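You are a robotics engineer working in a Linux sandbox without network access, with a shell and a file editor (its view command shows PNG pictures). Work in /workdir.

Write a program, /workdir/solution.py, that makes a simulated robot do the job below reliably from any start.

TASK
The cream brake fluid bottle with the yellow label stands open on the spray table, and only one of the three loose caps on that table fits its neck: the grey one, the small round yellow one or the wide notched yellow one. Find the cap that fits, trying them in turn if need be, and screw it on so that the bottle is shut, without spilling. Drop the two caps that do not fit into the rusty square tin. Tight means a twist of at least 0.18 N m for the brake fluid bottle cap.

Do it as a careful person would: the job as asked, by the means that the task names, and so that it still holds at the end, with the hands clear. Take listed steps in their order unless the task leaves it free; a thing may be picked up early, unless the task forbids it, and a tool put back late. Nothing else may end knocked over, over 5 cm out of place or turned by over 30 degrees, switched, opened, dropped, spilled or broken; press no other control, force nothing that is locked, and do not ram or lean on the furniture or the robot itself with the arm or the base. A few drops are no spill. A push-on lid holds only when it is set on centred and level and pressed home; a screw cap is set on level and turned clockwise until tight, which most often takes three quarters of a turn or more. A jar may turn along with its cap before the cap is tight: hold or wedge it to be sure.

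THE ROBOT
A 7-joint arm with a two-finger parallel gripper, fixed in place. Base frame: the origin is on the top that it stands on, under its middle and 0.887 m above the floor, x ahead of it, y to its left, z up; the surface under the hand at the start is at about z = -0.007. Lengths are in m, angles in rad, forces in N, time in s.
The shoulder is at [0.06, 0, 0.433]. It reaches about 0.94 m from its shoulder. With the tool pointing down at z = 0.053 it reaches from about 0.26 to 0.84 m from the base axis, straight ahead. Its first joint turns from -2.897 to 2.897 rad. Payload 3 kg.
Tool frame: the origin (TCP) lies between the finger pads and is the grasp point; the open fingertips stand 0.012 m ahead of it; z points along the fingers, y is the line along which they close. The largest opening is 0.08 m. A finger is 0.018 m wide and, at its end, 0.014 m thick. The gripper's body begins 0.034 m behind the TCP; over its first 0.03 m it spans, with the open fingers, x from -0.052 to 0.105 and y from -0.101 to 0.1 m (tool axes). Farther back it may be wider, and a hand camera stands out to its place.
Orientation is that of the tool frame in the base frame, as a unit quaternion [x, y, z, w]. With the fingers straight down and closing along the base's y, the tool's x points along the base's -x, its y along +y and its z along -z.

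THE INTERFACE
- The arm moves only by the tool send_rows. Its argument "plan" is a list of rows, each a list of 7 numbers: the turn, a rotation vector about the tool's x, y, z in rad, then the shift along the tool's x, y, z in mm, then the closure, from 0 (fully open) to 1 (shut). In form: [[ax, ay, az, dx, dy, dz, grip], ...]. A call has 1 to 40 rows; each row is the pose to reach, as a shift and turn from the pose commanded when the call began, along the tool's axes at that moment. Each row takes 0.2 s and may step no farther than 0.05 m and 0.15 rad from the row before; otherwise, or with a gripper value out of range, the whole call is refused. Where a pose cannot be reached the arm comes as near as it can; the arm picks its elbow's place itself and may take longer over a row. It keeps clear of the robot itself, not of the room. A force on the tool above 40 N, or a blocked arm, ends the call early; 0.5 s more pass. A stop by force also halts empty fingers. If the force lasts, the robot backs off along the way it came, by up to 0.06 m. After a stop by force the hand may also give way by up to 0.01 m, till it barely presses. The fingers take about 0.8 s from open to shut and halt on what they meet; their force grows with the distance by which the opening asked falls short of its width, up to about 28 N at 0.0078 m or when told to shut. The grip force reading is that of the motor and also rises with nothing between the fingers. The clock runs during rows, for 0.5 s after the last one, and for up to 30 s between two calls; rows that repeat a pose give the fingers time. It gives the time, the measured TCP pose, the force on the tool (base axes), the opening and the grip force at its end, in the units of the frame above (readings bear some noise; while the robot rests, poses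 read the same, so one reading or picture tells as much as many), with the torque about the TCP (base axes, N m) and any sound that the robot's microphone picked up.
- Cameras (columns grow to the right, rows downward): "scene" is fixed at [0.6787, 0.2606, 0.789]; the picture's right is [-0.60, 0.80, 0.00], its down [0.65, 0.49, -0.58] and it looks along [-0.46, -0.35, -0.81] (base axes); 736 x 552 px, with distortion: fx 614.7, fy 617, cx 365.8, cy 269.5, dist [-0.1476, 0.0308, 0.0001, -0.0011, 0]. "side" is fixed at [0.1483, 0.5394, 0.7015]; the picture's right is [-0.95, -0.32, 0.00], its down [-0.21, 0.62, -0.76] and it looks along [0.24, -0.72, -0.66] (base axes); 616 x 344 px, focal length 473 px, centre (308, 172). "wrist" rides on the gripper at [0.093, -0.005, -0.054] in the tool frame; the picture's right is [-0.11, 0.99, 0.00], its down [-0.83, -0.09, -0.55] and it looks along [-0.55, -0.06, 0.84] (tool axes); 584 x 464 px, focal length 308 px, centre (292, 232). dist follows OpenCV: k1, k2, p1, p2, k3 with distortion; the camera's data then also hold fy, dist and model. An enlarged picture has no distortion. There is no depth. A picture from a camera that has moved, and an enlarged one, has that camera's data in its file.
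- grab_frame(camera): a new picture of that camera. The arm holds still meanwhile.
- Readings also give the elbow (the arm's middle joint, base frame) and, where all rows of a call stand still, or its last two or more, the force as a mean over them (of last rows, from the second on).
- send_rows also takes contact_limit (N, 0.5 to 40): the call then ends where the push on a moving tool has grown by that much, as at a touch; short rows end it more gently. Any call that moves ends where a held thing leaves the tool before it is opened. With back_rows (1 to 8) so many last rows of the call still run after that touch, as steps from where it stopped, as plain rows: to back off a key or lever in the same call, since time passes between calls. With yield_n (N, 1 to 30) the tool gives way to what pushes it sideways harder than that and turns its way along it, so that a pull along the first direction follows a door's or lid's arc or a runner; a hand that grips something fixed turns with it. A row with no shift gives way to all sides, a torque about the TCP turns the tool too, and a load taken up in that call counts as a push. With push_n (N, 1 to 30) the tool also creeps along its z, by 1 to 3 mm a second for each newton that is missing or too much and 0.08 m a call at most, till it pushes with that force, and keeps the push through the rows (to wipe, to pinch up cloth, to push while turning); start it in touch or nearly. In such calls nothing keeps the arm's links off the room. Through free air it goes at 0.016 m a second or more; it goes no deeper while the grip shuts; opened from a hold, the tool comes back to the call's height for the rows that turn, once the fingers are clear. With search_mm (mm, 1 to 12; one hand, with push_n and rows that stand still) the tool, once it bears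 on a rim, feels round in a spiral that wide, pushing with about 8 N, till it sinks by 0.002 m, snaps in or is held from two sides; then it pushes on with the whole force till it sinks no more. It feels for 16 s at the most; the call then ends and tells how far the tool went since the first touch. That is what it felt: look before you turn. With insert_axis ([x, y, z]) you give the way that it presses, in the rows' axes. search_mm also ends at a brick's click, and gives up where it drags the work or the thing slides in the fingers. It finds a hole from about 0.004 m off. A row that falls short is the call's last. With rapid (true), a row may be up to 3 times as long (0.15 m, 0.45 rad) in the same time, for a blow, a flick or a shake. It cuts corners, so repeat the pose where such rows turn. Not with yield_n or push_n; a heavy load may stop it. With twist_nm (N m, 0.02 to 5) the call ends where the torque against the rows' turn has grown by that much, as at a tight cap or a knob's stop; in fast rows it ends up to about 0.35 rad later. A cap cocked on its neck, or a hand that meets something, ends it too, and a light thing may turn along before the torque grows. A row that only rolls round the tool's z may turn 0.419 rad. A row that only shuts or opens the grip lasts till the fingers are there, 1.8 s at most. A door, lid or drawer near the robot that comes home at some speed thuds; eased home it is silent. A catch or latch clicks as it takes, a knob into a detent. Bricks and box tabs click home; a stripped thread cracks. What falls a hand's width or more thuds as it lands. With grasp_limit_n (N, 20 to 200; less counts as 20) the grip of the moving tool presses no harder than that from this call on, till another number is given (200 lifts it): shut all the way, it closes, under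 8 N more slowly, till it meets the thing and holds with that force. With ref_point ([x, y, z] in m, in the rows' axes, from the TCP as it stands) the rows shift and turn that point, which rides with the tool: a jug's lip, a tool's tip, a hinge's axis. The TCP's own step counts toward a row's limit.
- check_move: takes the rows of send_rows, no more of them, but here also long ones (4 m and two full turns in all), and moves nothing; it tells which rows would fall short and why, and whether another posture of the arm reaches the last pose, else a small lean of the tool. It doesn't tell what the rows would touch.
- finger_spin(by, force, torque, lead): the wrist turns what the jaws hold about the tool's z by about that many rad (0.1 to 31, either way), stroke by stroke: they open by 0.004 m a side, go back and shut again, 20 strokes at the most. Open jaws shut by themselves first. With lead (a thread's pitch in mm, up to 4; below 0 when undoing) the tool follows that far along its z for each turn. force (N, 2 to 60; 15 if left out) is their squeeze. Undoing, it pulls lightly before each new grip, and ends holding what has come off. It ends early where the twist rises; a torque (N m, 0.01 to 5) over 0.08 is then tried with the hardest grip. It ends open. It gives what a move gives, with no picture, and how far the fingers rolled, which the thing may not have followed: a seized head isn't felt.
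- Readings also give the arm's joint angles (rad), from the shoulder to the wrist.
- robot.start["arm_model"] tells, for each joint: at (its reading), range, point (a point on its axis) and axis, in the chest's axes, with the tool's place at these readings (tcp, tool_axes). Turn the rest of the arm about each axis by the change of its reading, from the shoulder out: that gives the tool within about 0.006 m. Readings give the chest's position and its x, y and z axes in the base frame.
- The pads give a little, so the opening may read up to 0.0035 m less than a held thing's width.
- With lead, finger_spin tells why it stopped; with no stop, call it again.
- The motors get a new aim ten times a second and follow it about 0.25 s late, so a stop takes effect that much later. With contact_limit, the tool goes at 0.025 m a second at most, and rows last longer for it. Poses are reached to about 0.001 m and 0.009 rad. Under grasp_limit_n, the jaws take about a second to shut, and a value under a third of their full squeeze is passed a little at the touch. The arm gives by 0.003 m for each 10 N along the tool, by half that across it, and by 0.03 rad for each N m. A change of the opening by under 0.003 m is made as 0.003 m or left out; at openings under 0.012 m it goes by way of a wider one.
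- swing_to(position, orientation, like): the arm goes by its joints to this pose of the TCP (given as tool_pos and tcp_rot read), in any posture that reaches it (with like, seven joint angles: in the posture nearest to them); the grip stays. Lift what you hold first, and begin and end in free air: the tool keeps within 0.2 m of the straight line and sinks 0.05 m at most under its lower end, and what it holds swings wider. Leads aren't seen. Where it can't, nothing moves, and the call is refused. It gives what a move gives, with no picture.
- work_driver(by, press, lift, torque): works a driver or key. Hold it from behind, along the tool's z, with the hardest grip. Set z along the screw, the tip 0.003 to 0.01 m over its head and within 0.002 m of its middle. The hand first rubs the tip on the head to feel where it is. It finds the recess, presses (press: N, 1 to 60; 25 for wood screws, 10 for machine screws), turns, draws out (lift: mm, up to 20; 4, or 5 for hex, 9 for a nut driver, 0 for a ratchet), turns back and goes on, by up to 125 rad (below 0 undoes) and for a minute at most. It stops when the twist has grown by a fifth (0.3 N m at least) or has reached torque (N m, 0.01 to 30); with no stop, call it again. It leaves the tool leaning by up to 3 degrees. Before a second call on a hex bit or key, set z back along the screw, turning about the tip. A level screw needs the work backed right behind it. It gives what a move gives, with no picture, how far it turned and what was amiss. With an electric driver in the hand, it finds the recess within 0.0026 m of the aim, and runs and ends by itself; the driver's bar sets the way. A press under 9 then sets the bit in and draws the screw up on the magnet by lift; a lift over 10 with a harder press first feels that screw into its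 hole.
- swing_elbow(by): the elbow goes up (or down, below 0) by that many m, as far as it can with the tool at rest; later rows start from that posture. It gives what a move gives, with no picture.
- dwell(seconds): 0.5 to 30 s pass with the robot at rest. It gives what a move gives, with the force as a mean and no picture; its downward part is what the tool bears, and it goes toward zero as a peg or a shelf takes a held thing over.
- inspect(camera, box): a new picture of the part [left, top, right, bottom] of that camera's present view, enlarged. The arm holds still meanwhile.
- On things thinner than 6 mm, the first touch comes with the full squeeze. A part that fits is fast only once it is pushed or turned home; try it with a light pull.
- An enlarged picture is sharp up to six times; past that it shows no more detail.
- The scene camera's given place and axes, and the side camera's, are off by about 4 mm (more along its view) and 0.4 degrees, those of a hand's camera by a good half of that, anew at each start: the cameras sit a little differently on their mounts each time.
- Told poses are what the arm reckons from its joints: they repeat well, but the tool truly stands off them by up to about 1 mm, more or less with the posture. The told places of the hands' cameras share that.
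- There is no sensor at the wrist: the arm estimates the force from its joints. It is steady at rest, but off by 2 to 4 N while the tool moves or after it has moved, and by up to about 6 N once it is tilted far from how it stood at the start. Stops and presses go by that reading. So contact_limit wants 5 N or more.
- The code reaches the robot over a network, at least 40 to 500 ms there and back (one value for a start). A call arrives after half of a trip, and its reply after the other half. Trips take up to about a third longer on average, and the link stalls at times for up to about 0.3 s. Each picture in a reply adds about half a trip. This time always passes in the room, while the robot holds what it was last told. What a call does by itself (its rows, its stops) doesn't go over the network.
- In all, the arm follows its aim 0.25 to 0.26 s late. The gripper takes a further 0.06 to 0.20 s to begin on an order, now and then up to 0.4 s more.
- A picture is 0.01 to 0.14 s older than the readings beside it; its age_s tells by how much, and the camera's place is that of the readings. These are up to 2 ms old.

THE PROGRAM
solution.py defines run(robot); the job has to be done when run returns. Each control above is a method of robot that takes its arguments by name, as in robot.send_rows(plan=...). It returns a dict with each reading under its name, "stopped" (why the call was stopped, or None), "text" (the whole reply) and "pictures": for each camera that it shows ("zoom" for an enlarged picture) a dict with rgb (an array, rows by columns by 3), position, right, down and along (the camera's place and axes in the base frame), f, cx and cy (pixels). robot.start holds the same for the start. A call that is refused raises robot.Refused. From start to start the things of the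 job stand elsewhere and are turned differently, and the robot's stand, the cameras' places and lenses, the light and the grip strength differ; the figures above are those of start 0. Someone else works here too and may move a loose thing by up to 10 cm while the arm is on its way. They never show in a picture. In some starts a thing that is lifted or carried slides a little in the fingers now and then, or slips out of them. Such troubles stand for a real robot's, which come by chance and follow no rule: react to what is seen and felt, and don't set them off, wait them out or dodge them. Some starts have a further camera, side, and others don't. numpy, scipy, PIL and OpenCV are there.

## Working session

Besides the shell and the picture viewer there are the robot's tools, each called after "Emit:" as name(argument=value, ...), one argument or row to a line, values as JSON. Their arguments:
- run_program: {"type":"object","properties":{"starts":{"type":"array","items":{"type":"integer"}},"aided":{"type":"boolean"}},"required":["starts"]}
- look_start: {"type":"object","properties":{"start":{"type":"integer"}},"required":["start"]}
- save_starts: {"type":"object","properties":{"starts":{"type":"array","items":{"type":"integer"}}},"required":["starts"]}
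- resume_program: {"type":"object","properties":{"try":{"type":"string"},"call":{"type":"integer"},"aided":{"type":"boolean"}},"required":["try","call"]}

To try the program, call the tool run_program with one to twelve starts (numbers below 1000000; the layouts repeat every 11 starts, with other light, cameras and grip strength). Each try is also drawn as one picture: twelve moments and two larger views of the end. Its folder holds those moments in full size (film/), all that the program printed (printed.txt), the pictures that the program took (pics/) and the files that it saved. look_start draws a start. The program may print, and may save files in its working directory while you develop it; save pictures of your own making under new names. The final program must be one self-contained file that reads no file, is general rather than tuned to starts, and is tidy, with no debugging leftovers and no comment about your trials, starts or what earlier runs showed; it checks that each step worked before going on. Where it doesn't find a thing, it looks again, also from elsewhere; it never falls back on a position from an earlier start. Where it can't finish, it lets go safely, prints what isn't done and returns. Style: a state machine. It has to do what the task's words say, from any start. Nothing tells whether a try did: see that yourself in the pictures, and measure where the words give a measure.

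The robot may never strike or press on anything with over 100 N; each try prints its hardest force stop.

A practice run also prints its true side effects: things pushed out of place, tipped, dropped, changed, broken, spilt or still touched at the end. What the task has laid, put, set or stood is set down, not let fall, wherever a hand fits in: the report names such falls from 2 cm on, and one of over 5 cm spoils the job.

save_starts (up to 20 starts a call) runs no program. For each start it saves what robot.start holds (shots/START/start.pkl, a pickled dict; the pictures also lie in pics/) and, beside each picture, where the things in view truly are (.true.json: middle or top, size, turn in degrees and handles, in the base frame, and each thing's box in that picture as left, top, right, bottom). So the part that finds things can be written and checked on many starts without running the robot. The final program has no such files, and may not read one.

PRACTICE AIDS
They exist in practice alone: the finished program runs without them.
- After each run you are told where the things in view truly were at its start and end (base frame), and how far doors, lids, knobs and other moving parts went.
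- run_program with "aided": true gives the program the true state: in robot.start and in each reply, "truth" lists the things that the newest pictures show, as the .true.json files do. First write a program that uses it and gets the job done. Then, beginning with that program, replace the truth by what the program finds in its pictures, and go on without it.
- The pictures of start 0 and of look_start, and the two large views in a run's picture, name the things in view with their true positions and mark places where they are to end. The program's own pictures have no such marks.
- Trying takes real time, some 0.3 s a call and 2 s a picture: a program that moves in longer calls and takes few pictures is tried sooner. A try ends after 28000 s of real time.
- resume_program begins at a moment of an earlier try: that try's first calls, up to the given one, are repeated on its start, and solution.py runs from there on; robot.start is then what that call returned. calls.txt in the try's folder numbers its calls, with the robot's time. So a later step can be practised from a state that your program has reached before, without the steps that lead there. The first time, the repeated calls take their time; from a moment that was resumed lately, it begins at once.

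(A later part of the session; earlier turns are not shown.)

View /workdir/dev/ov_scene0.png

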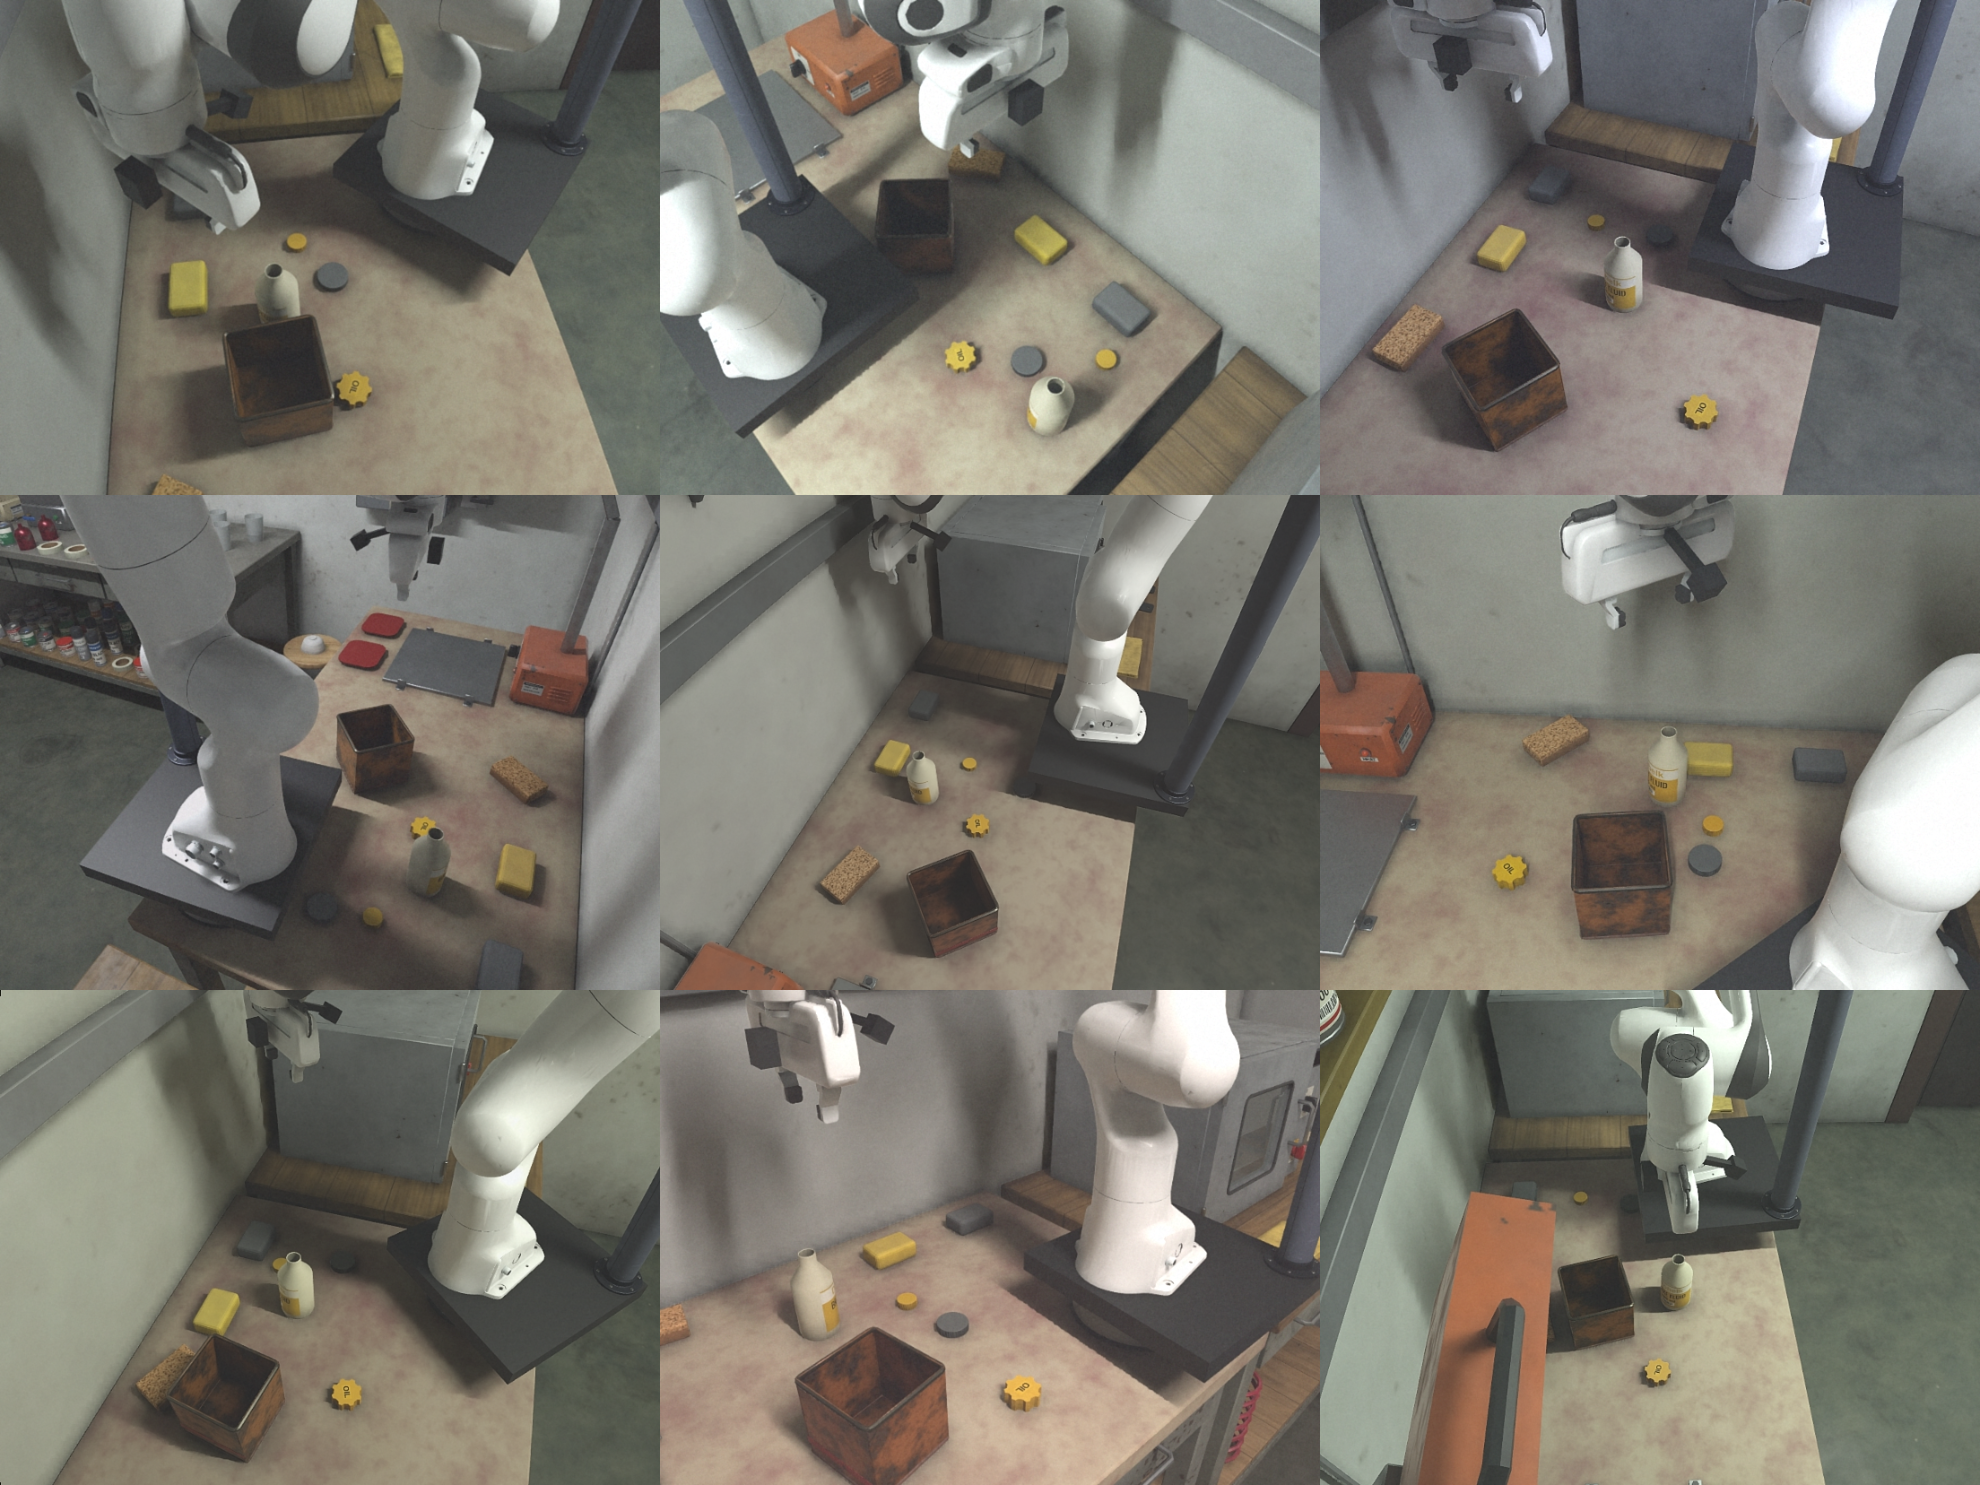

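View /workdir/dev/ov_scene1.png

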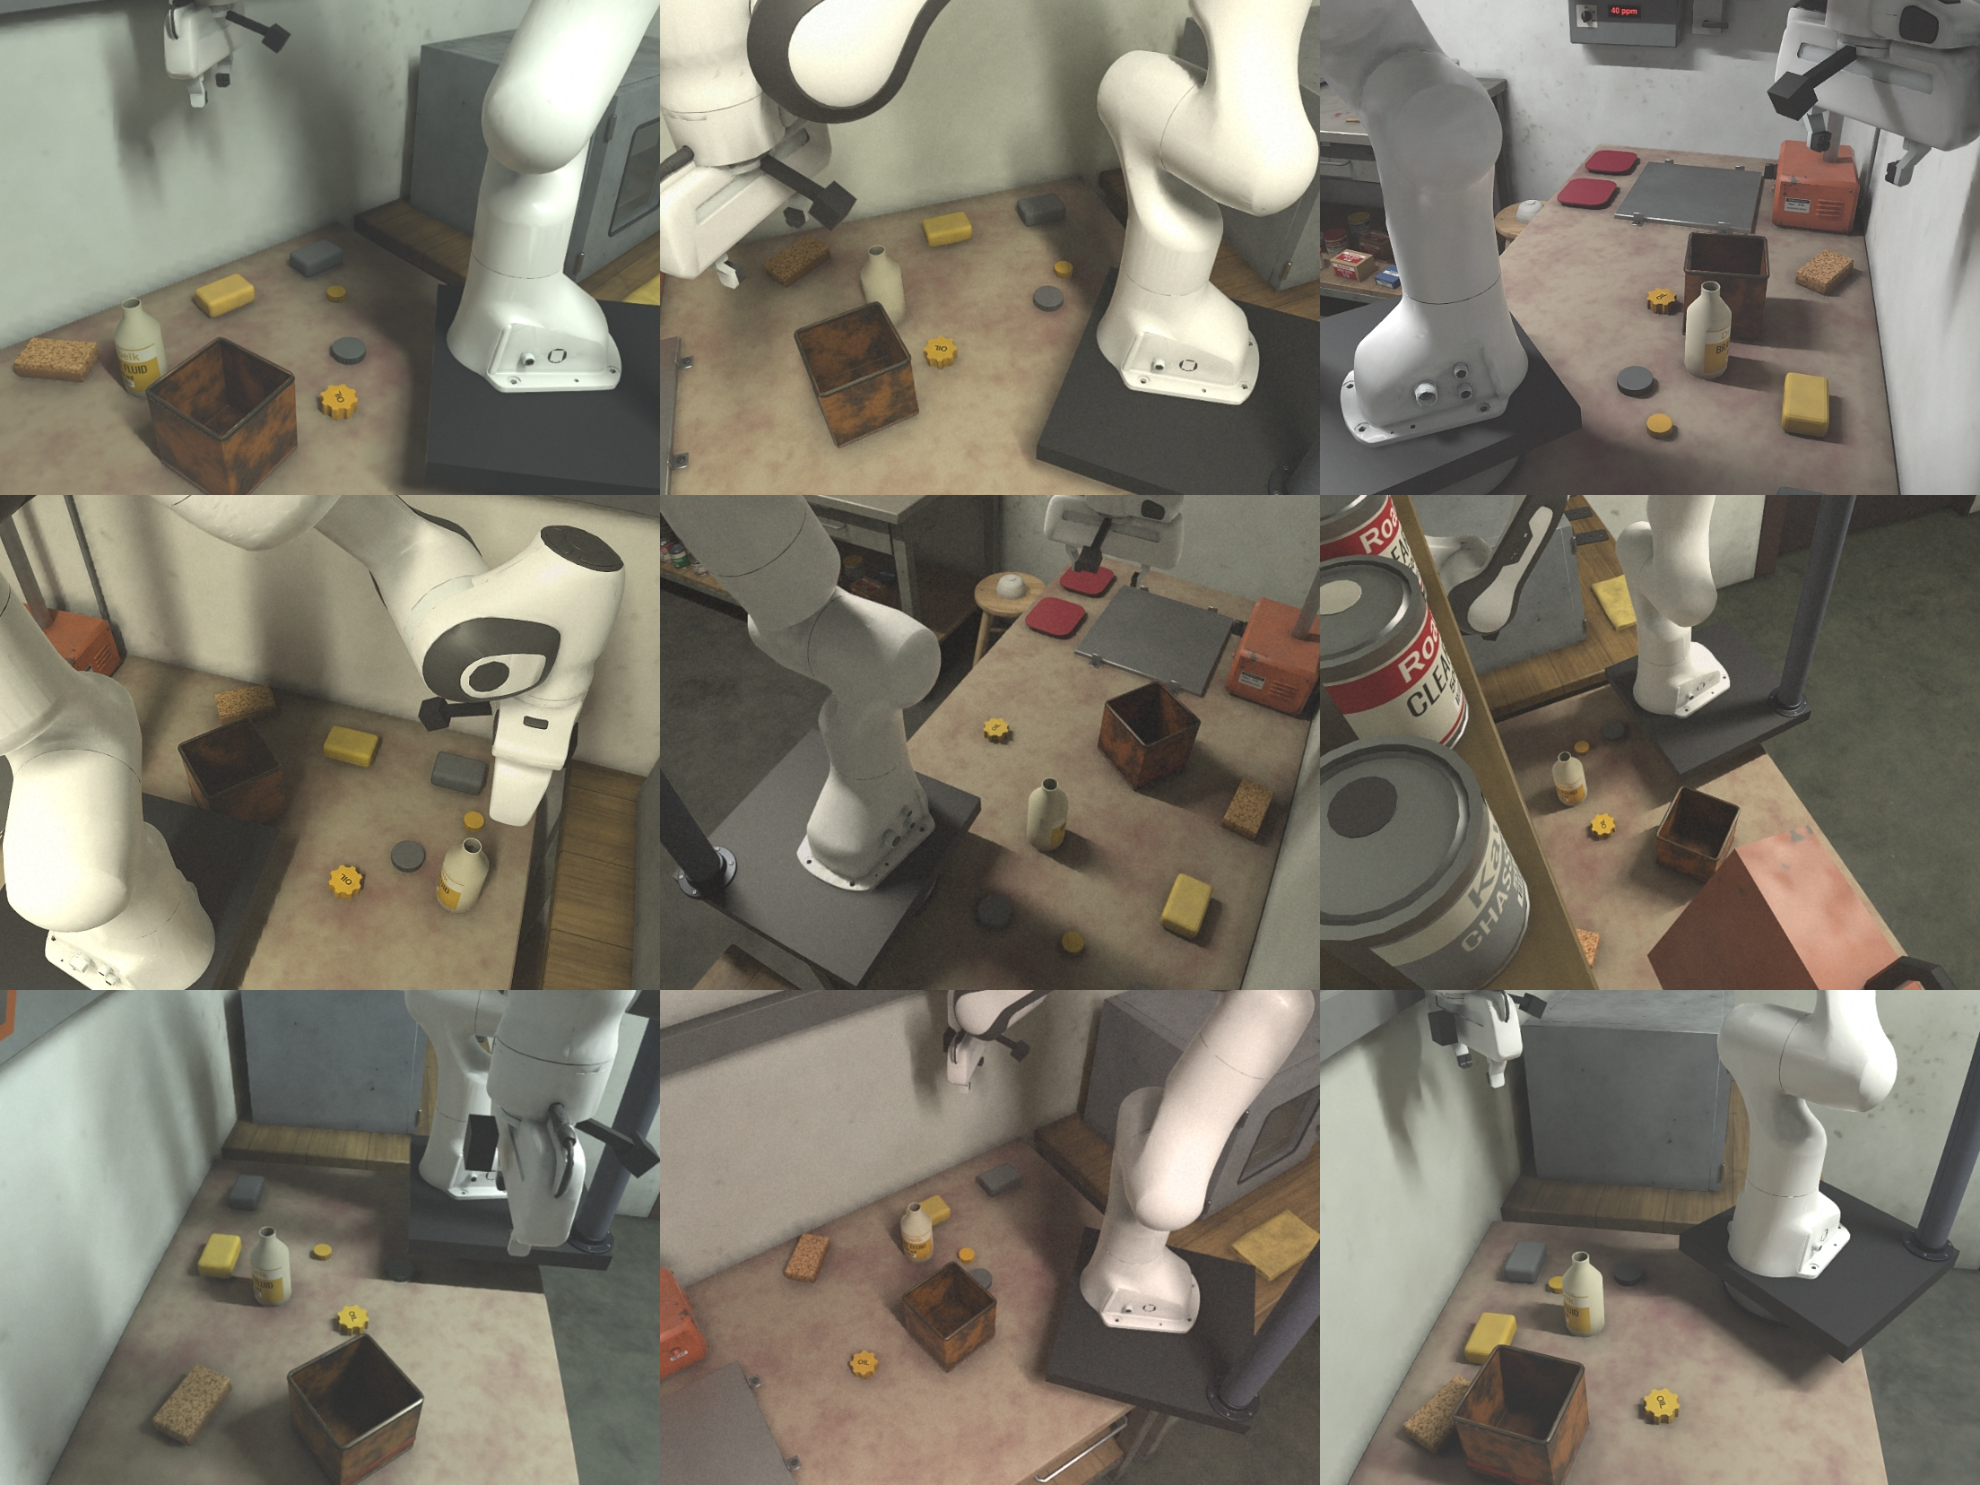

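View /workdir/dev/ov_side0.png

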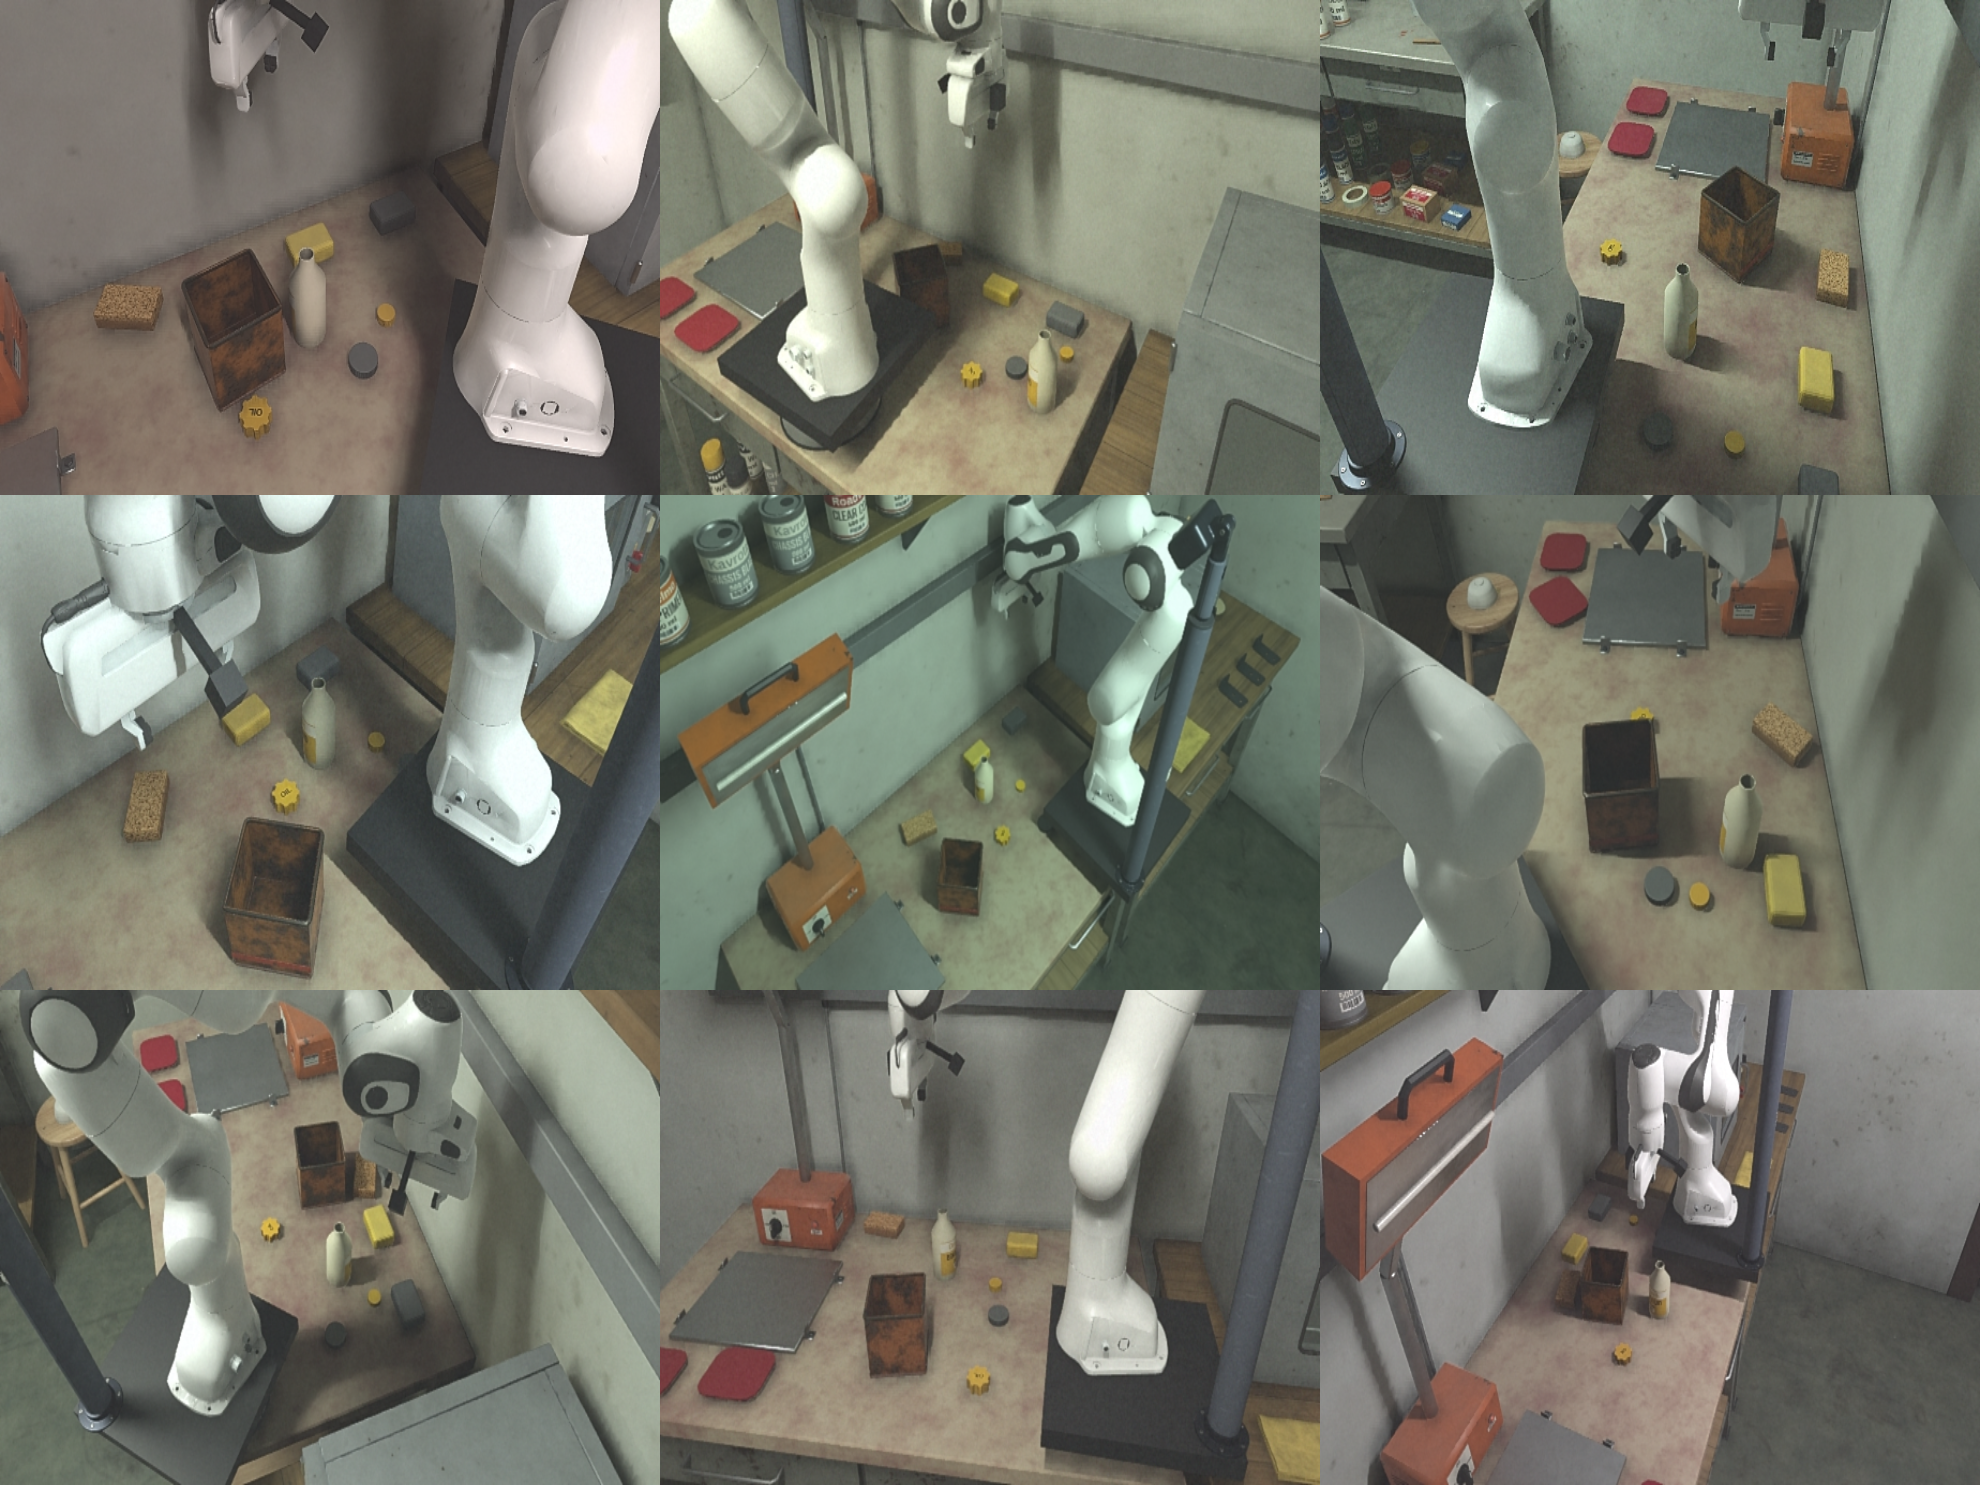

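Emit:
look_start(
  start=8,
)

```text
clock: 0.0
tool_pos: [0.1194, 0.3715, 0.3747]
tcp_rot: [0.0, 1.0, 0.0, 0.0]
force: [0.0, 0.0, 0.0]
wrist_torque: [0.0, 0.0, 0.0]
opening: 0.0799
gripper_force: 0.1
joint angles: [1.368, -0.457, 0.045, 2.691, 0.024, 0.908, 1.393]
elbow: [0.043, -0.0639, 0.7529]
chest position: [0.0, -0.0001, 0.4331]
chest axes: [[1.0, 0.0, 0.0], [0.0, 1.0, 0.0], [0.0, 0.0, 1.0]]
pictures: runs/002_start8/pics/000_scene.png, runs/002_start8/pics/000_wrist.png, runs/002_start8/pics/000_side.png
```

View /workdir/runs/002_start8/pics/000_scene.png

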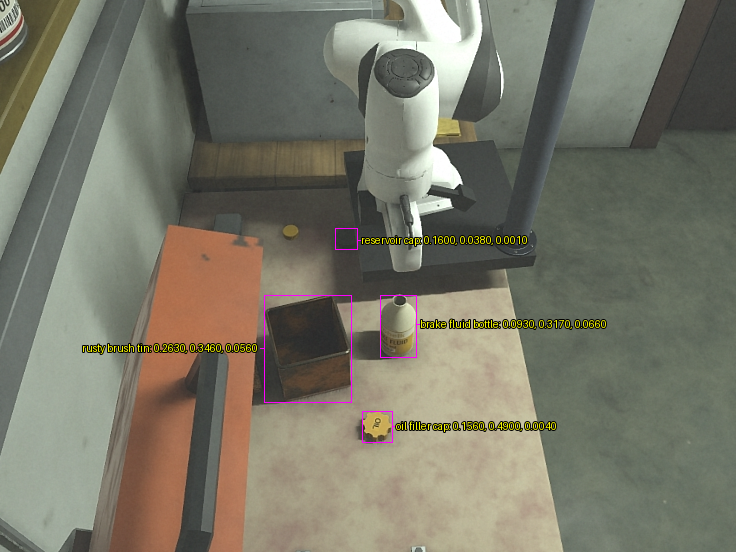

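```bash
cd /workdir; cat > dev/common.py <<'E'
import pickle, json, glob, numpy as np, cv2
def load(s): return pickle.load(open(f'/workdir/shots/{s}/start.pkl','rb'))
def truth(s):
    T={}
    for f in glob.glob(f'/workdir/shots/{s}/pics/*.true.json'):
        for t in json.load(open(f))['things']: T.setdefault(t['name'],t)
    return T
def project(p,X):
    X=np.asarray(X,float)-p['position']
    z=X@np.array(p['along']); x=X@np.array(p['right'])/z; y=X@np.array(p['down'])/z
    if 'dist' in p and p['dist'] is not None:
        k1,k2,p1,p2,k3=p['dist']; r2=x*x+y*y; g=1+k1*r2+k2*r2**2+k3*r2**3
        x,y=x*g+2*p1*x*y+p2*(r2+2*x*x), y*g+p1*(r2+2*y*y)+2*p2*x*y
    return np.stack([p['f']*x+p['cx'],p.get('fy',p['f'])*y+p['cy']],-1)
def ortho(p,z,x0,x1,y0,y1,res):
    xs=np.arange(x0,x1,res); ys=np.arange(y1,y0,-res)
    X,Y=np.meshgrid(xs,ys)
    uv=project(p,np.stack([X,Y,np.full_like(X,z)],-1)).astype(np.float32)
    return cv2.remap(p['rgb'][...,::-1].copy(),uv[...,0],uv[...,1],cv2.INTER_CUBIC)
def loadpic(path):
    p=json.load(open(path[:-4]+'.json')); p={k:(np.array(v) if isinstance(v,list) else v) for k,v in p.items()}
    p['rgb']=cv2.imread(path)[...,::-1].copy(); return p
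E
cat > dev/o1.py <<'E'
from common import *
for s in range(20):
    d=load(s)
    print(s,d['chest position'],d['arm_model']['point'][0],[(c,p['rgb'].shape[:2],p['f'],p.get('model'),p.get('dist')) for c,p in d['pictures'].items()])
    w=d['pictures']['wrist']; R=np.diag([-1,1,-1.])
    print('    wrist',R@(w['position']-d['tool_pos']),R@w['along'],R@w['right'])
ims=[]
for s in [0,2,3,4,7,13]:
    d=load(s); im=ortho(d['pictures']['scene'],0.1,-0.3,0.3,-0.3,0.3,0.001)
    im=(255*(im/255.)**0.6).astype(np.uint8)
    for k in range(0,600,50): im[k,::3]=(0,255,0); im[::3,k]=(0,255,0)
    im[300,:]=(0,0,255); im[:,300]=(0,0,255)
    ims.append(im)
cv2.imwrite('o.png',np.vstack([np.hstack(ims[:3]),np.hstack(ims[3:])]))
E
cd dev; python3 o1.py
```

```text
0 [0.0001, 0.0001, 0.4329] [0.06, 0.0, 0.0] [('scene', (552, 736), 614.7, 'radial', array([-1.476e-01,  3.080e-02,  1.000e-04, -1.100e-03,  0.000e+00])), ('wrist', (464, 584), 307.5, None, None), ('side', (344, 616), 472.6, None, None)]
    wrist [ 0.093  -0.0056 -0.0528] [-0.5438 -0.0588  0.8372] [-0.1103  0.9939 -0.0018]
1 [-0.0, -0.0, 0.4331] [0.06, 0.0, 0.0] [('scene', (552, 736), 635.1, 'radial', array([-0.1457,  0.0455, -0.0011, -0.001 ,  0.    ])), ('wrist', (464, 584), 330.0, None, None), ('side', (344, 616), 472.6, None, None)]
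    wrist [ 0.0849  0.0046 -0.0467] [-0.6278  0.0475  0.7769] [-0.025   0.9963 -0.0811]
2 [-0.0, 0.0003, 0.4331] [0.06, 0.0, 0.0] [('scene', (552, 736), 673.3, 'radial', array([-0.1285,  0.0371, -0.    , -0.0005,  0.    ])), ('wrist', (464, 584), 285.3, None, None), ('side', (344, 616), 472.6, None, None)]
    wrist [ 0.0909  0.0017 -0.0471] [-0.5341 -0.0582  0.8434] [0.0289 0.9958 0.0871]
3 [-0.0, 0.0001, 0.4328] [0.06, 0.0, 0.0] [('scene', (552, 736), 526.2, 'radial', array([-0.0827,  0.0166,  0.0001,  0.0001,  0.    ])), ('wrist', (464, 584), 309.6, None, None), ('side', (344, 616), 472.6, None, None)]
    wrist [ 0.0874 -0.0009 -0.051 ] [-0.5381  0.0633  0.8405] [-0.0149  0.9963 -0.0846]
4 [-0.0, 0.0002, 0.4331] [0.06, 0.0, 0.0] [('scene', (552, 736), 502.2, 'radial', array([-0.1448,  0.0442, -0.0004,  0.0005,  0.    ])), ('wrist', (464, 584), 311.7, None, None), ('side', (344, 616), 472.6, None, None)]
    wrist [ 0.0854 -0.0019 -0.0497] [-0.592   0.0045  0.806 ] [-0.0645  0.9965 -0.053 ]
5 [-0.0, -0.0001, 0.433] [0.06, 0.0, 0.0] [('scene', (552, 736), 666.7, 'radial', array([-0.0834,  0.0161,  0.0019, -0.0001,  0.    ])), ('wrist', (464, 584), 297.6, None, None), ('side', (344, 616), 472.6, None, None)]
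    wrist [ 0.0846  0.0022 -0.0505] [-0.5107  0.0436  0.8586] [ 0.0291  0.999  -0.0334]
6 [-0.0, 0.0003, 0.4329] [0.06, 0.0, 0.0] [('scene', (552, 736), 578.7, 'radial', array([-0.1136,  0.0275, -0.0003,  0.0012,  0.    ])), ('wrist', (464, 584), 290.0, None, None), ('side', (344, 616), 472.6, None, None)]
    wrist [ 0.0861 -0.0012 -0.0485] [-0.614   0.0519  0.7876] [ 0.0781  0.997  -0.0049]
7 [-0.0, -0.0001, 0.433] [0.06, 0.0, 0.0] [('scene', (552, 736), 647.1, 'radial', array([-0.0894,  0.0168, -0.0003,  0.0003,  0.    ])), ('wrist', (464, 584), 315.4, None, None), ('side', (344, 616), 472.6, None, None)]
    wrist [ 0.0842  0.0057 -0.0513] [-0.5135  0.0409  0.8571] [ 0.0158  0.9991 -0.0383]
8 [0.0, -0.0001, 0.4331] [0.06, 0.0, 0.0] [('scene', (552, 736), 666.7, 'radial', array([-0.1057,  0.0166,  0.0005,  0.0005,  0.    ])), ('wrist', (464, 584), 282.6, None, None), ('side', (344, 616), 472.6, None, None)]
    wrist [ 0.0916 -0.0049 -0.0525] [-0.6047 -0.03    0.7959] [-0.02    0.9995  0.0223]
9 [-0.0001, 0.0002, 0.4332] [0.06, 0.0, 0.0] [('scene', (552, 736), 680.1, 'radial', array([-0.1153,  0.0174, -0.0009,  0.0004,  0.    ])), ('wrist', (464, 584), 282.6, None, None), ('side', (344, 616), 472.6, None, None)]
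    wrist [ 0.0884 -0.006  -0.0531] [-0.6048 -0.0332  0.7957] [-0.1018  0.9941 -0.0359]
10 [0.0001, -0.0002, 0.4332] [0.06, 0.0, 0.0] [('scene', (552, 736), 651.6, 'radial', array([-0.1123,  0.0271, -0.0003, -0.0007,  0.    ])), ('wrist', (464, 584), 317.1, None, None), ('side', (344, 616), 442.4, None, None)]
    wrist [ 0.0934 -0.0028 -0.0525] [-0.5309  0.0065  0.8474] [0.0498 0.9985 0.0235]
11 [-0.0, 0.0001, 0.4332] [0.06, 0.0, 0.0] [('scene', (552, 736), 666.7, 'radial', array([-0.1063,  0.0463,  0.0002,  0.0015,  0.    ])), ('wrist', (464, 584), 319.4, None, None), ('side', (344, 616), 413.8, None, None)]
    wrist [ 0.0876 -0.0048 -0.0505] [-0.5139  0.0546  0.8561] [ 0.0925  0.9957 -0.0081]
12 [0.0001, -0.0002, 0.4329] [0.06, 0.0, 0.0] [('scene', (552, 736), 686.9, 'radial', array([-0.1418,  0.0394, -0.    ,  0.0006,  0.    ])), ('wrist', (464, 584), 312.6, None, None), ('side', (344, 616), 472.6, None, None)]
    wrist [ 0.0921  0.0007 -0.053 ] [-0.5419  0.0429  0.8394] [-0.058   0.9944 -0.0884]
13 [-0.0001, 0.0001, 0.4332] [0.06, 0.0, 0.0] [('scene', (552, 736), 653.4, 'radial', array([-0.1402,  0.0423, -0.0004, -0.0016,  0.    ])), ('wrist', (464, 584), 312.7, None, None), ('side', (344, 616), 472.6, None, None)]
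    wrist [ 0.0903  0.0016 -0.0507] [-0.536  -0.0505  0.8426] [-9.350e-02  9.956e-01  3.000e-04]
14 [0.0, -0.0001, 0.4331] [0.06, 0.0, 0.0] [('scene', (552, 736), 666.7, 'radial', array([-0.103 ,  0.0357, -0.0003, -0.001 ,  0.    ])), ('wrist', (464, 584), 279.5, None, None), ('side', (344, 616), 472.6, None, None)]
    wrist [ 0.0827 -0.0002 -0.0484] [-0.5859 -0.0682  0.8075] [-2.000e-04  9.965e-01  8.400e-02]
15 [-0.0, 0.0, 0.4331] [0.06, 0.0, 0.0] [('scene', (552, 736), 610.1, 'radial', array([-0.1393,  0.0422,  0.0017, -0.0005,  0.    ])), ('wrist', (464, 584), 285.3, None, None), ('side', (344, 616), 396.9, None, None)]
    wrist [ 0.0849  0.0031 -0.0474] [-0.5985  0.02    0.8008] [0.0791 0.9963 0.0342]
16 [-0.0, -0.0001, 0.4331] [0.06, 0.0, 0.0] [('scene', (552, 736), 686.9, 'radial', array([-0.0892,  0.0234,  0.0003, -0.    ,  0.    ])), ('wrist', (464, 584), 287.0, None, None), ('side', (344, 616), 472.6, None, None)]
    wrist [ 0.0874 -0.0061 -0.0527] [-0.6336 -0.0504  0.772 ] [0.0467 0.9935 0.1032]
17 [-0.0001, -0.0001, 0.4329] [0.06, 0.0, 0.0] [('scene', (552, 736), 652.6, 'radial', array([-0.1343,  0.0145,  0.0005,  0.0006,  0.    ])), ('wrist', (464, 584), 289.8, None, None), ('side', (344, 616), 472.6, None, None)]
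    wrist [ 0.083  -0.0061 -0.0484] [-0.6297 -0.0254  0.7764] [-0.0282  0.9995  0.0098]
18 [-0.0, -0.0, 0.4329] [0.06, 0.0, 0.0] [('scene', (552, 736), 680.1, 'radial', array([-0.1254,  0.0211,  0.0006,  0.0012,  0.    ])), ('wrist', (464, 584), 272.8, None, None), ('side', (344, 616), 410.3, None, None)]
    wrist [ 0.0873 -0.0049 -0.0485] [-0.5293 -0.0285  0.848 ] [0.0388 0.9976 0.0577]
19 [0.0001, 0.0, 0.4331] [0.06, 0.0, 0.0] [('scene', (552, 736), 693.7, 'radial', array([-1.317e-01,  2.550e-02,  8.000e-04, -1.000e-04,  0.000e+00])), ('wrist', (464, 584), 310.2, None, None), ('side', (344, 616), 332.6, None, None)]
    wrist [ 0.0941  0.0042 -0.0523] [-0.518  -0.0313  0.8548] [-0.0934  0.9954 -0.0202]
```

View /workdir/dev/o.png

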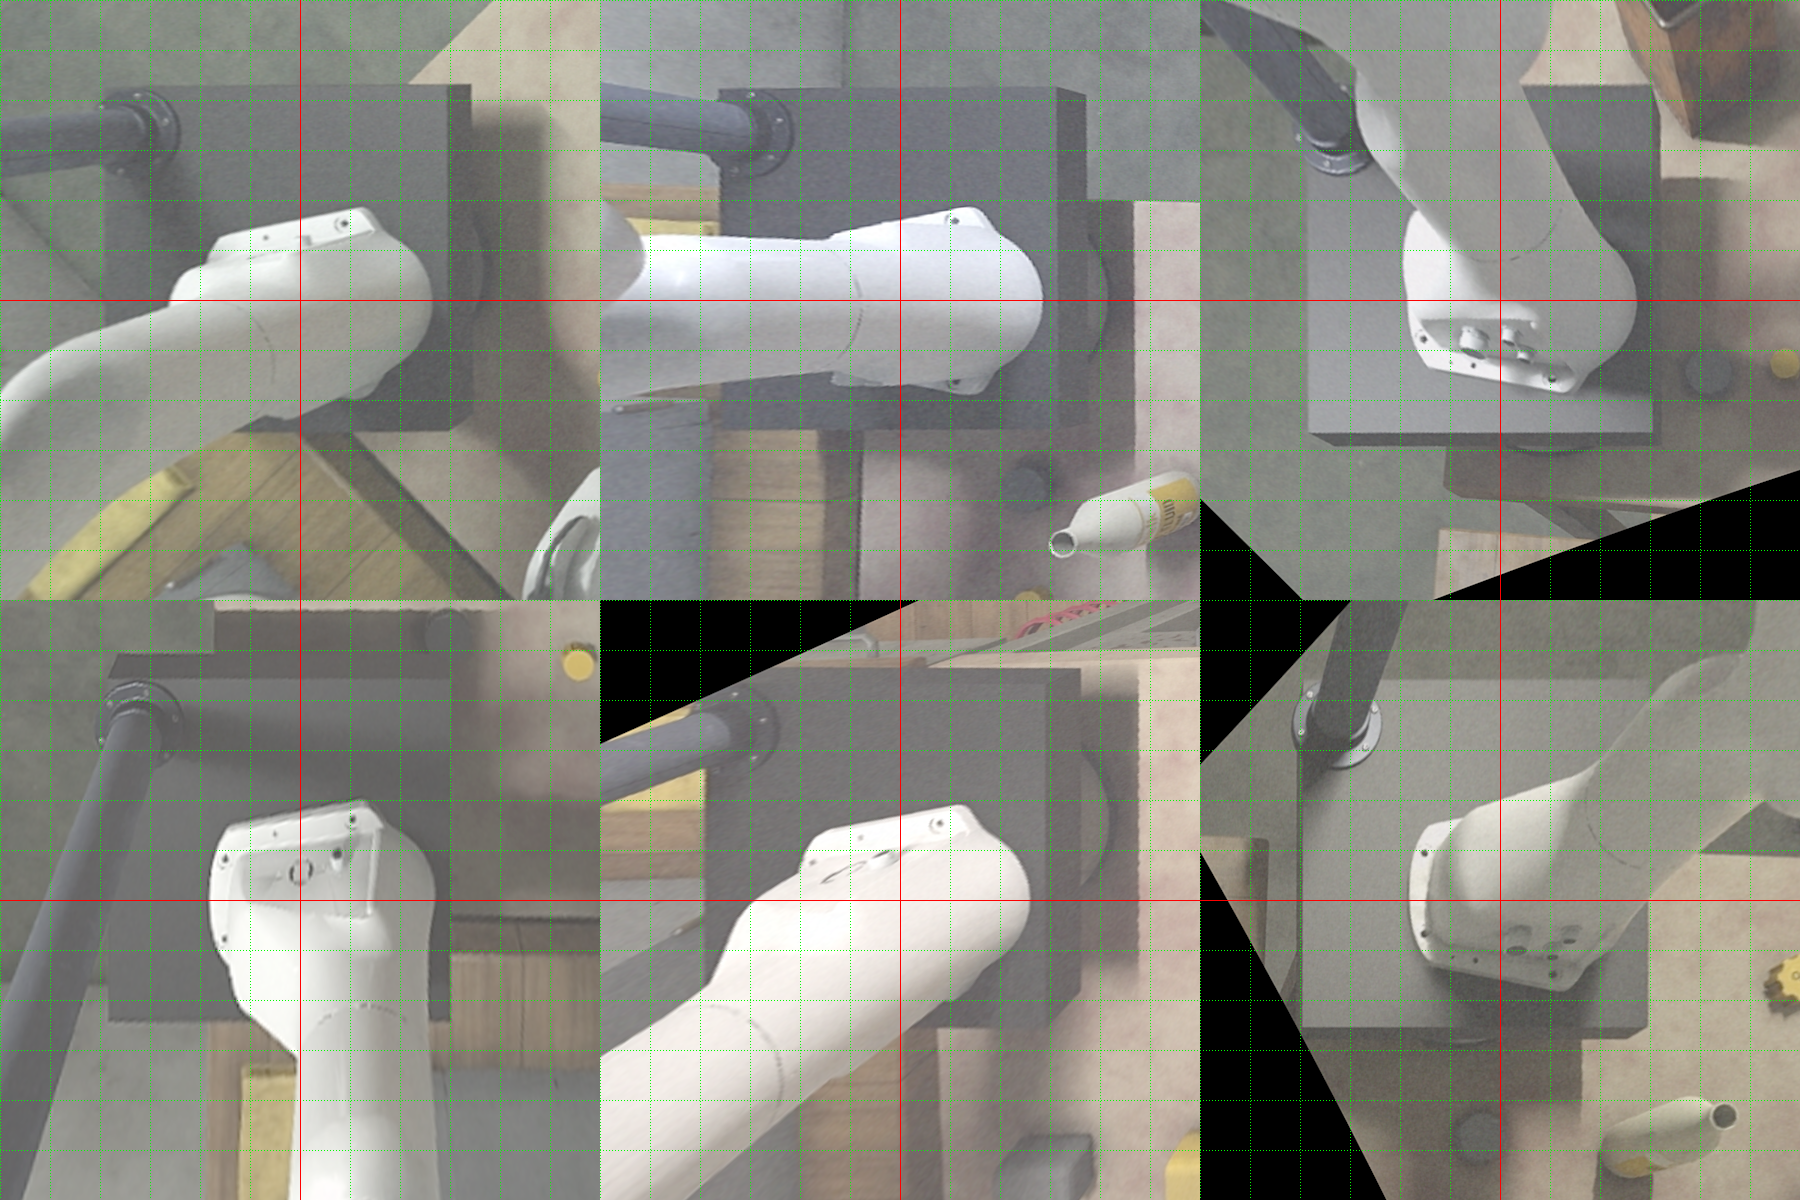

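```bash
cd /workdir; cat > dev/exlib.py <<'E'
import numpy as np, cv2, pickle, time
from scipy.spatial.transform import Rotation as Rot

def down(yaw, tilt=0.0, lean_dir=0.0):
    """tool x points along heading yaw+pi at tilt 0; hand leans toward lean_dir by tilt"""
    R = Rot.from_euler('z', yaw).as_matrix() @ np.diag([-1., 1., -1.])
    ax = np.array([-np.sin(lean_dir), np.cos(lean_dir), 0])
    return Rot.from_rotvec(ax * tilt).as_matrix() @ R

class Arm:
    def __init__(s, robot):
        s.robot = robot; s.take(robot.start); s.grip = 0.0; s.log=[]
    def take(s, r):
        s.last = r
        if 'tool_pos' in r:
            s.p = np.array(r['tool_pos']); s.R = Rot.from_quat(r['tcp_rot']).as_matrix()
        return r
    def row(s, p, R, g):
        return [*map(float,Rot.from_matrix(s.R.T @ R).as_rotvec()), *map(float,1000 * s.R.T @ (np.array(p) - s.p)), float(g)]
    def move(s, p, R=None, step=0.04, astep=0.13, hold=0, **kw):
        R = s.R if R is None else R
        p=np.array(p,float)
        rv = Rot.from_matrix(s.R.T @ R).as_rotvec(); d = s.R.T @ (p - s.p) * 1000
        n = int(max(1, np.ceil(np.linalg.norm(d) / 1000 / step), np.ceil(np.linalg.norm(rv) / astep)))
        n=min(n,40-hold)
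        rows = [[*map(float,rv * k / n), *map(float,d * k / n), s.grip] for k in range(1, n + 1)]
        rows += [rows[-1]]*hold
        return s.take(s.robot.send_rows(plan=rows, **kw))
    def jaws(s, g, **kw):
        s.grip = float(g)
        return s.take(s.robot.send_rows(plan=[[0,0,0,0,0,0,s.grip]], **kw))
    def check(s, p, R):
        return s.robot.check_move(plan=[s.row(p, R, s.grip)])
    def pic(s, cam='wrist'):
        r = s.robot.grab_frame(camera=cam); return r['pictures'][cam]
E
cat > dev/ex1.py <<'E'

def run(robot):
    a = Arm(robot)
    print([ (t['name'],t['centre']) for t in robot.start['truth']] if isinstance(robot.start['truth'],list) else robot.start['truth'])
    r=a.move([0.33,0.08,0.30], down(0.2)); print(r['text']); print({k:v for k,v in r.items() if k not in('pictures','text','truth')}, list(r['pictures']))
    a.pic(); a.pic('scene')
    a.jaws(0.1)
    for yaw in (0, np.pi/2, -np.pi/2, np.pi-0.01):
        for tilt in (0,15,30,45,60):
            r=a.check([0.16,0.038,0.008], down(yaw,np.radians(tilt),0))
            print(round(yaw,2),tilt,r['text'])
    print({k:v for k,v in r.items() if k not in('pictures','text','truth')})
    for x in (0.2,0.22,0.24,0.26):
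        for yaw,tilt in ((0,0),(0,20),(0,40),(3.1,0),(3.1,15)):
            r=a.check([x,0.038,0.008], down(yaw,np.radians(tilt),0))
            print(x,yaw,tilt,r['text'])
    r=a.move([0.33,0.08,0.20], down(1.6)); print(r['text']); a.pic()
    r=a.move([0.33,0.08,0.20], down(3.14)); print(r['text']); a.pic(); a.pic('scene')
    r=a.move([0.30,0.04,0.10], down(3.14)); print(r['text']); a.pic(); a.pic('side')
    r=robot.inspect(camera='wrist',box=[192,132,392,332]); print(r['text'],{k:(v if k!='rgb' else v.shape) for k,v in r['pictures']['zoom'].items()})
    r=robot.inspect(camera='scene',box=[240,130,440,280]); print(r['text'],{k:(v if k!='rgb' else v.shape) for k,v in r['pictures']['zoom'].items()})
E
cat dev/exlib.py dev/ex1.py > solution.py
```

```text
(no output)
```

Emit:
run_program(
  starts=[8],
  aided=true,
)

```text
start 8: the program ran to its end; ended at 14 s after 54 calls; force stops 0; side effects: none; picture: runs/003_start8/film.png
truly, at the start (base frame, m): brake fluid bottle middle [0.093, 0.317, 0.066], turned 137.0 degrees; reservoir cap middle [0.16, 0.038, 0.001], turned 10.0 degrees; rusty brush tin middle [0.263, 0.346, 0.056], turned 99.0 degrees; oil filler cap middle [0.156, 0.49, 0.004], turned 64.0 degrees
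truly, at the end (base frame, m): brake fluid bottle middle [0.093, 0.317, 0.066], turned 137.0 degrees; reservoir cap middle [0.16, 0.038, 0.001], turned 10.0 degrees; rusty brush tin middle [0.263, 0.346, 0.056], turned 99.0 degrees; oil filler cap middle [0.156, 0.49, 0.004], turned 64.0 degrees; brake fluid bottle cap middle [0.281, 0.006, 0.001], turned -46.0 degrees; primer foam pad middle [0.42, -0.002, 0.011]; waxing sponge middle [0.437, 0.197, 0.011]; sanding block middle [0.396, 0.342, 0.009], turned -80.0 degrees
e robot's body; short by 0.227 m and 0.297 rad; another posture of the arm reaches the last pose)
0.26 0 40 every row is in reach
0.26 3.1 0 would fall short: row 1 (row 1: the arm would meet the robot's body; short by 0.265 m and 2.548 rad; another posture of the arm reaches the last pose)
0.26 3.1 15 would fall short: row 1 (row 1: the arm would meet the robot's body; short by 0.267 m and 2.548 rad; another posture of the arm reaches the last pose)
clock: 9.9
tool_pos: [0.3308, 0.0806, 0.2005]
tcp_rot: [0.719, -0.695, -0.001, -0.001]
force: [-0.1, 0.5, 0.0]
wrist_torque: [-0.16, 0.03, 0.03]
opening: 0.0721
gripper_force: 0.0
joint angles: [1.169, -0.335, -1.171, 3.025, -0.901, 0.393, -0.724]
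elbow: [0.101, -0.0969, 0.742]
joints allow a turn about the tool's z of: [2.793, 0.0]
chest position: [0.0, -0.0001, 0.4331]
chest axes: [[1.0, 0.0, 0.0], [0.0, 1.0, 0.0], [0.0, 0.0, 1.0]]
clock: 12.9
tool_pos: [0.3298, 0.0802, 0.1997]
tcp_rot: [1.0, -0.001, -0.002, -0.001]
force: [0.0, 0.8, 0.1]
wrist_torque: [-0.15, -0.13, -0.13]
opening: 0.0721
gripper_force: 0.0
joint angles: [1.176, -0.339, -1.182, 3.025, -0.906, 0.4, -2.257]
elbow: [0.1012, -0.0989, 0.741]
joints allow a turn about the tool's z of: [4.363, 0.0]
chest position: [0.0, -0.0001, 0.4331]
chest axes: [[1.0, 0.0, 0.0], [0.0, 1.0, 0.0], [0.0, 0.0, 1.0]]
clock: 14.0
tool_pos: [0.3297, 0.0794, 0.1981]
tcp_rot: [1.0, -0.003, -0.003, 0.0]
force: [0.0, 0.7, -0.2]
wrist_torque: [-0.21, -0.11, -0.05]
opening: 0.0721
gripper_force: 0.0
joint angles: [1.182, -0.326, -1.189, 3.025, -0.902, 0.387, -2.257]
elbow: [0.1029, -0.0961, 0.7421]
out of reach, approached as far as the arm can: row 1 (row 1: the arm would meet the robot's body; short by 0.036 m and 0.0 rad)
joints allow a turn about the tool's z of: [4.363, 0.0]
chest position: [0.0, -0.0001, 0.4331]
chest axes: [[1.0, 0.0, 0.0], [0.0, 1.0, 0.0], [0.0, 0.0, 1.0]]
2.32 times; it has an f, cx and cy of its own {'position': array([0.4221, 0.0833, 0.2501]), 'right': array([-0.025 , -0.9994, -0.0219]), 'down': array([-0.7949,  0.0065,  0.6067]), 'along': array([-0.6061,  0.0326, -0.7946]), 'f': 655.7, 'cx': 292.0, 'cy': 232.0, 'age_s': 0.043, 'rgb': (464, 584, 3)}
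3.64 times; it has an f, cx and cy of its own {'position': array([0.2492, 1.0061, 1.097 ]), 'right': array([-0.9919,  0.1267,  0.    ]), 'down': array([ 0.1001,  0.7843, -0.6123]), 'along': array([-0.0776, -0.6074, -0.7906]), 'f': 2429.2, 'cx': 446.9, 'cy': 543.3, 'age_s': 0.1, 'rgb': (550, 736, 3)}
```

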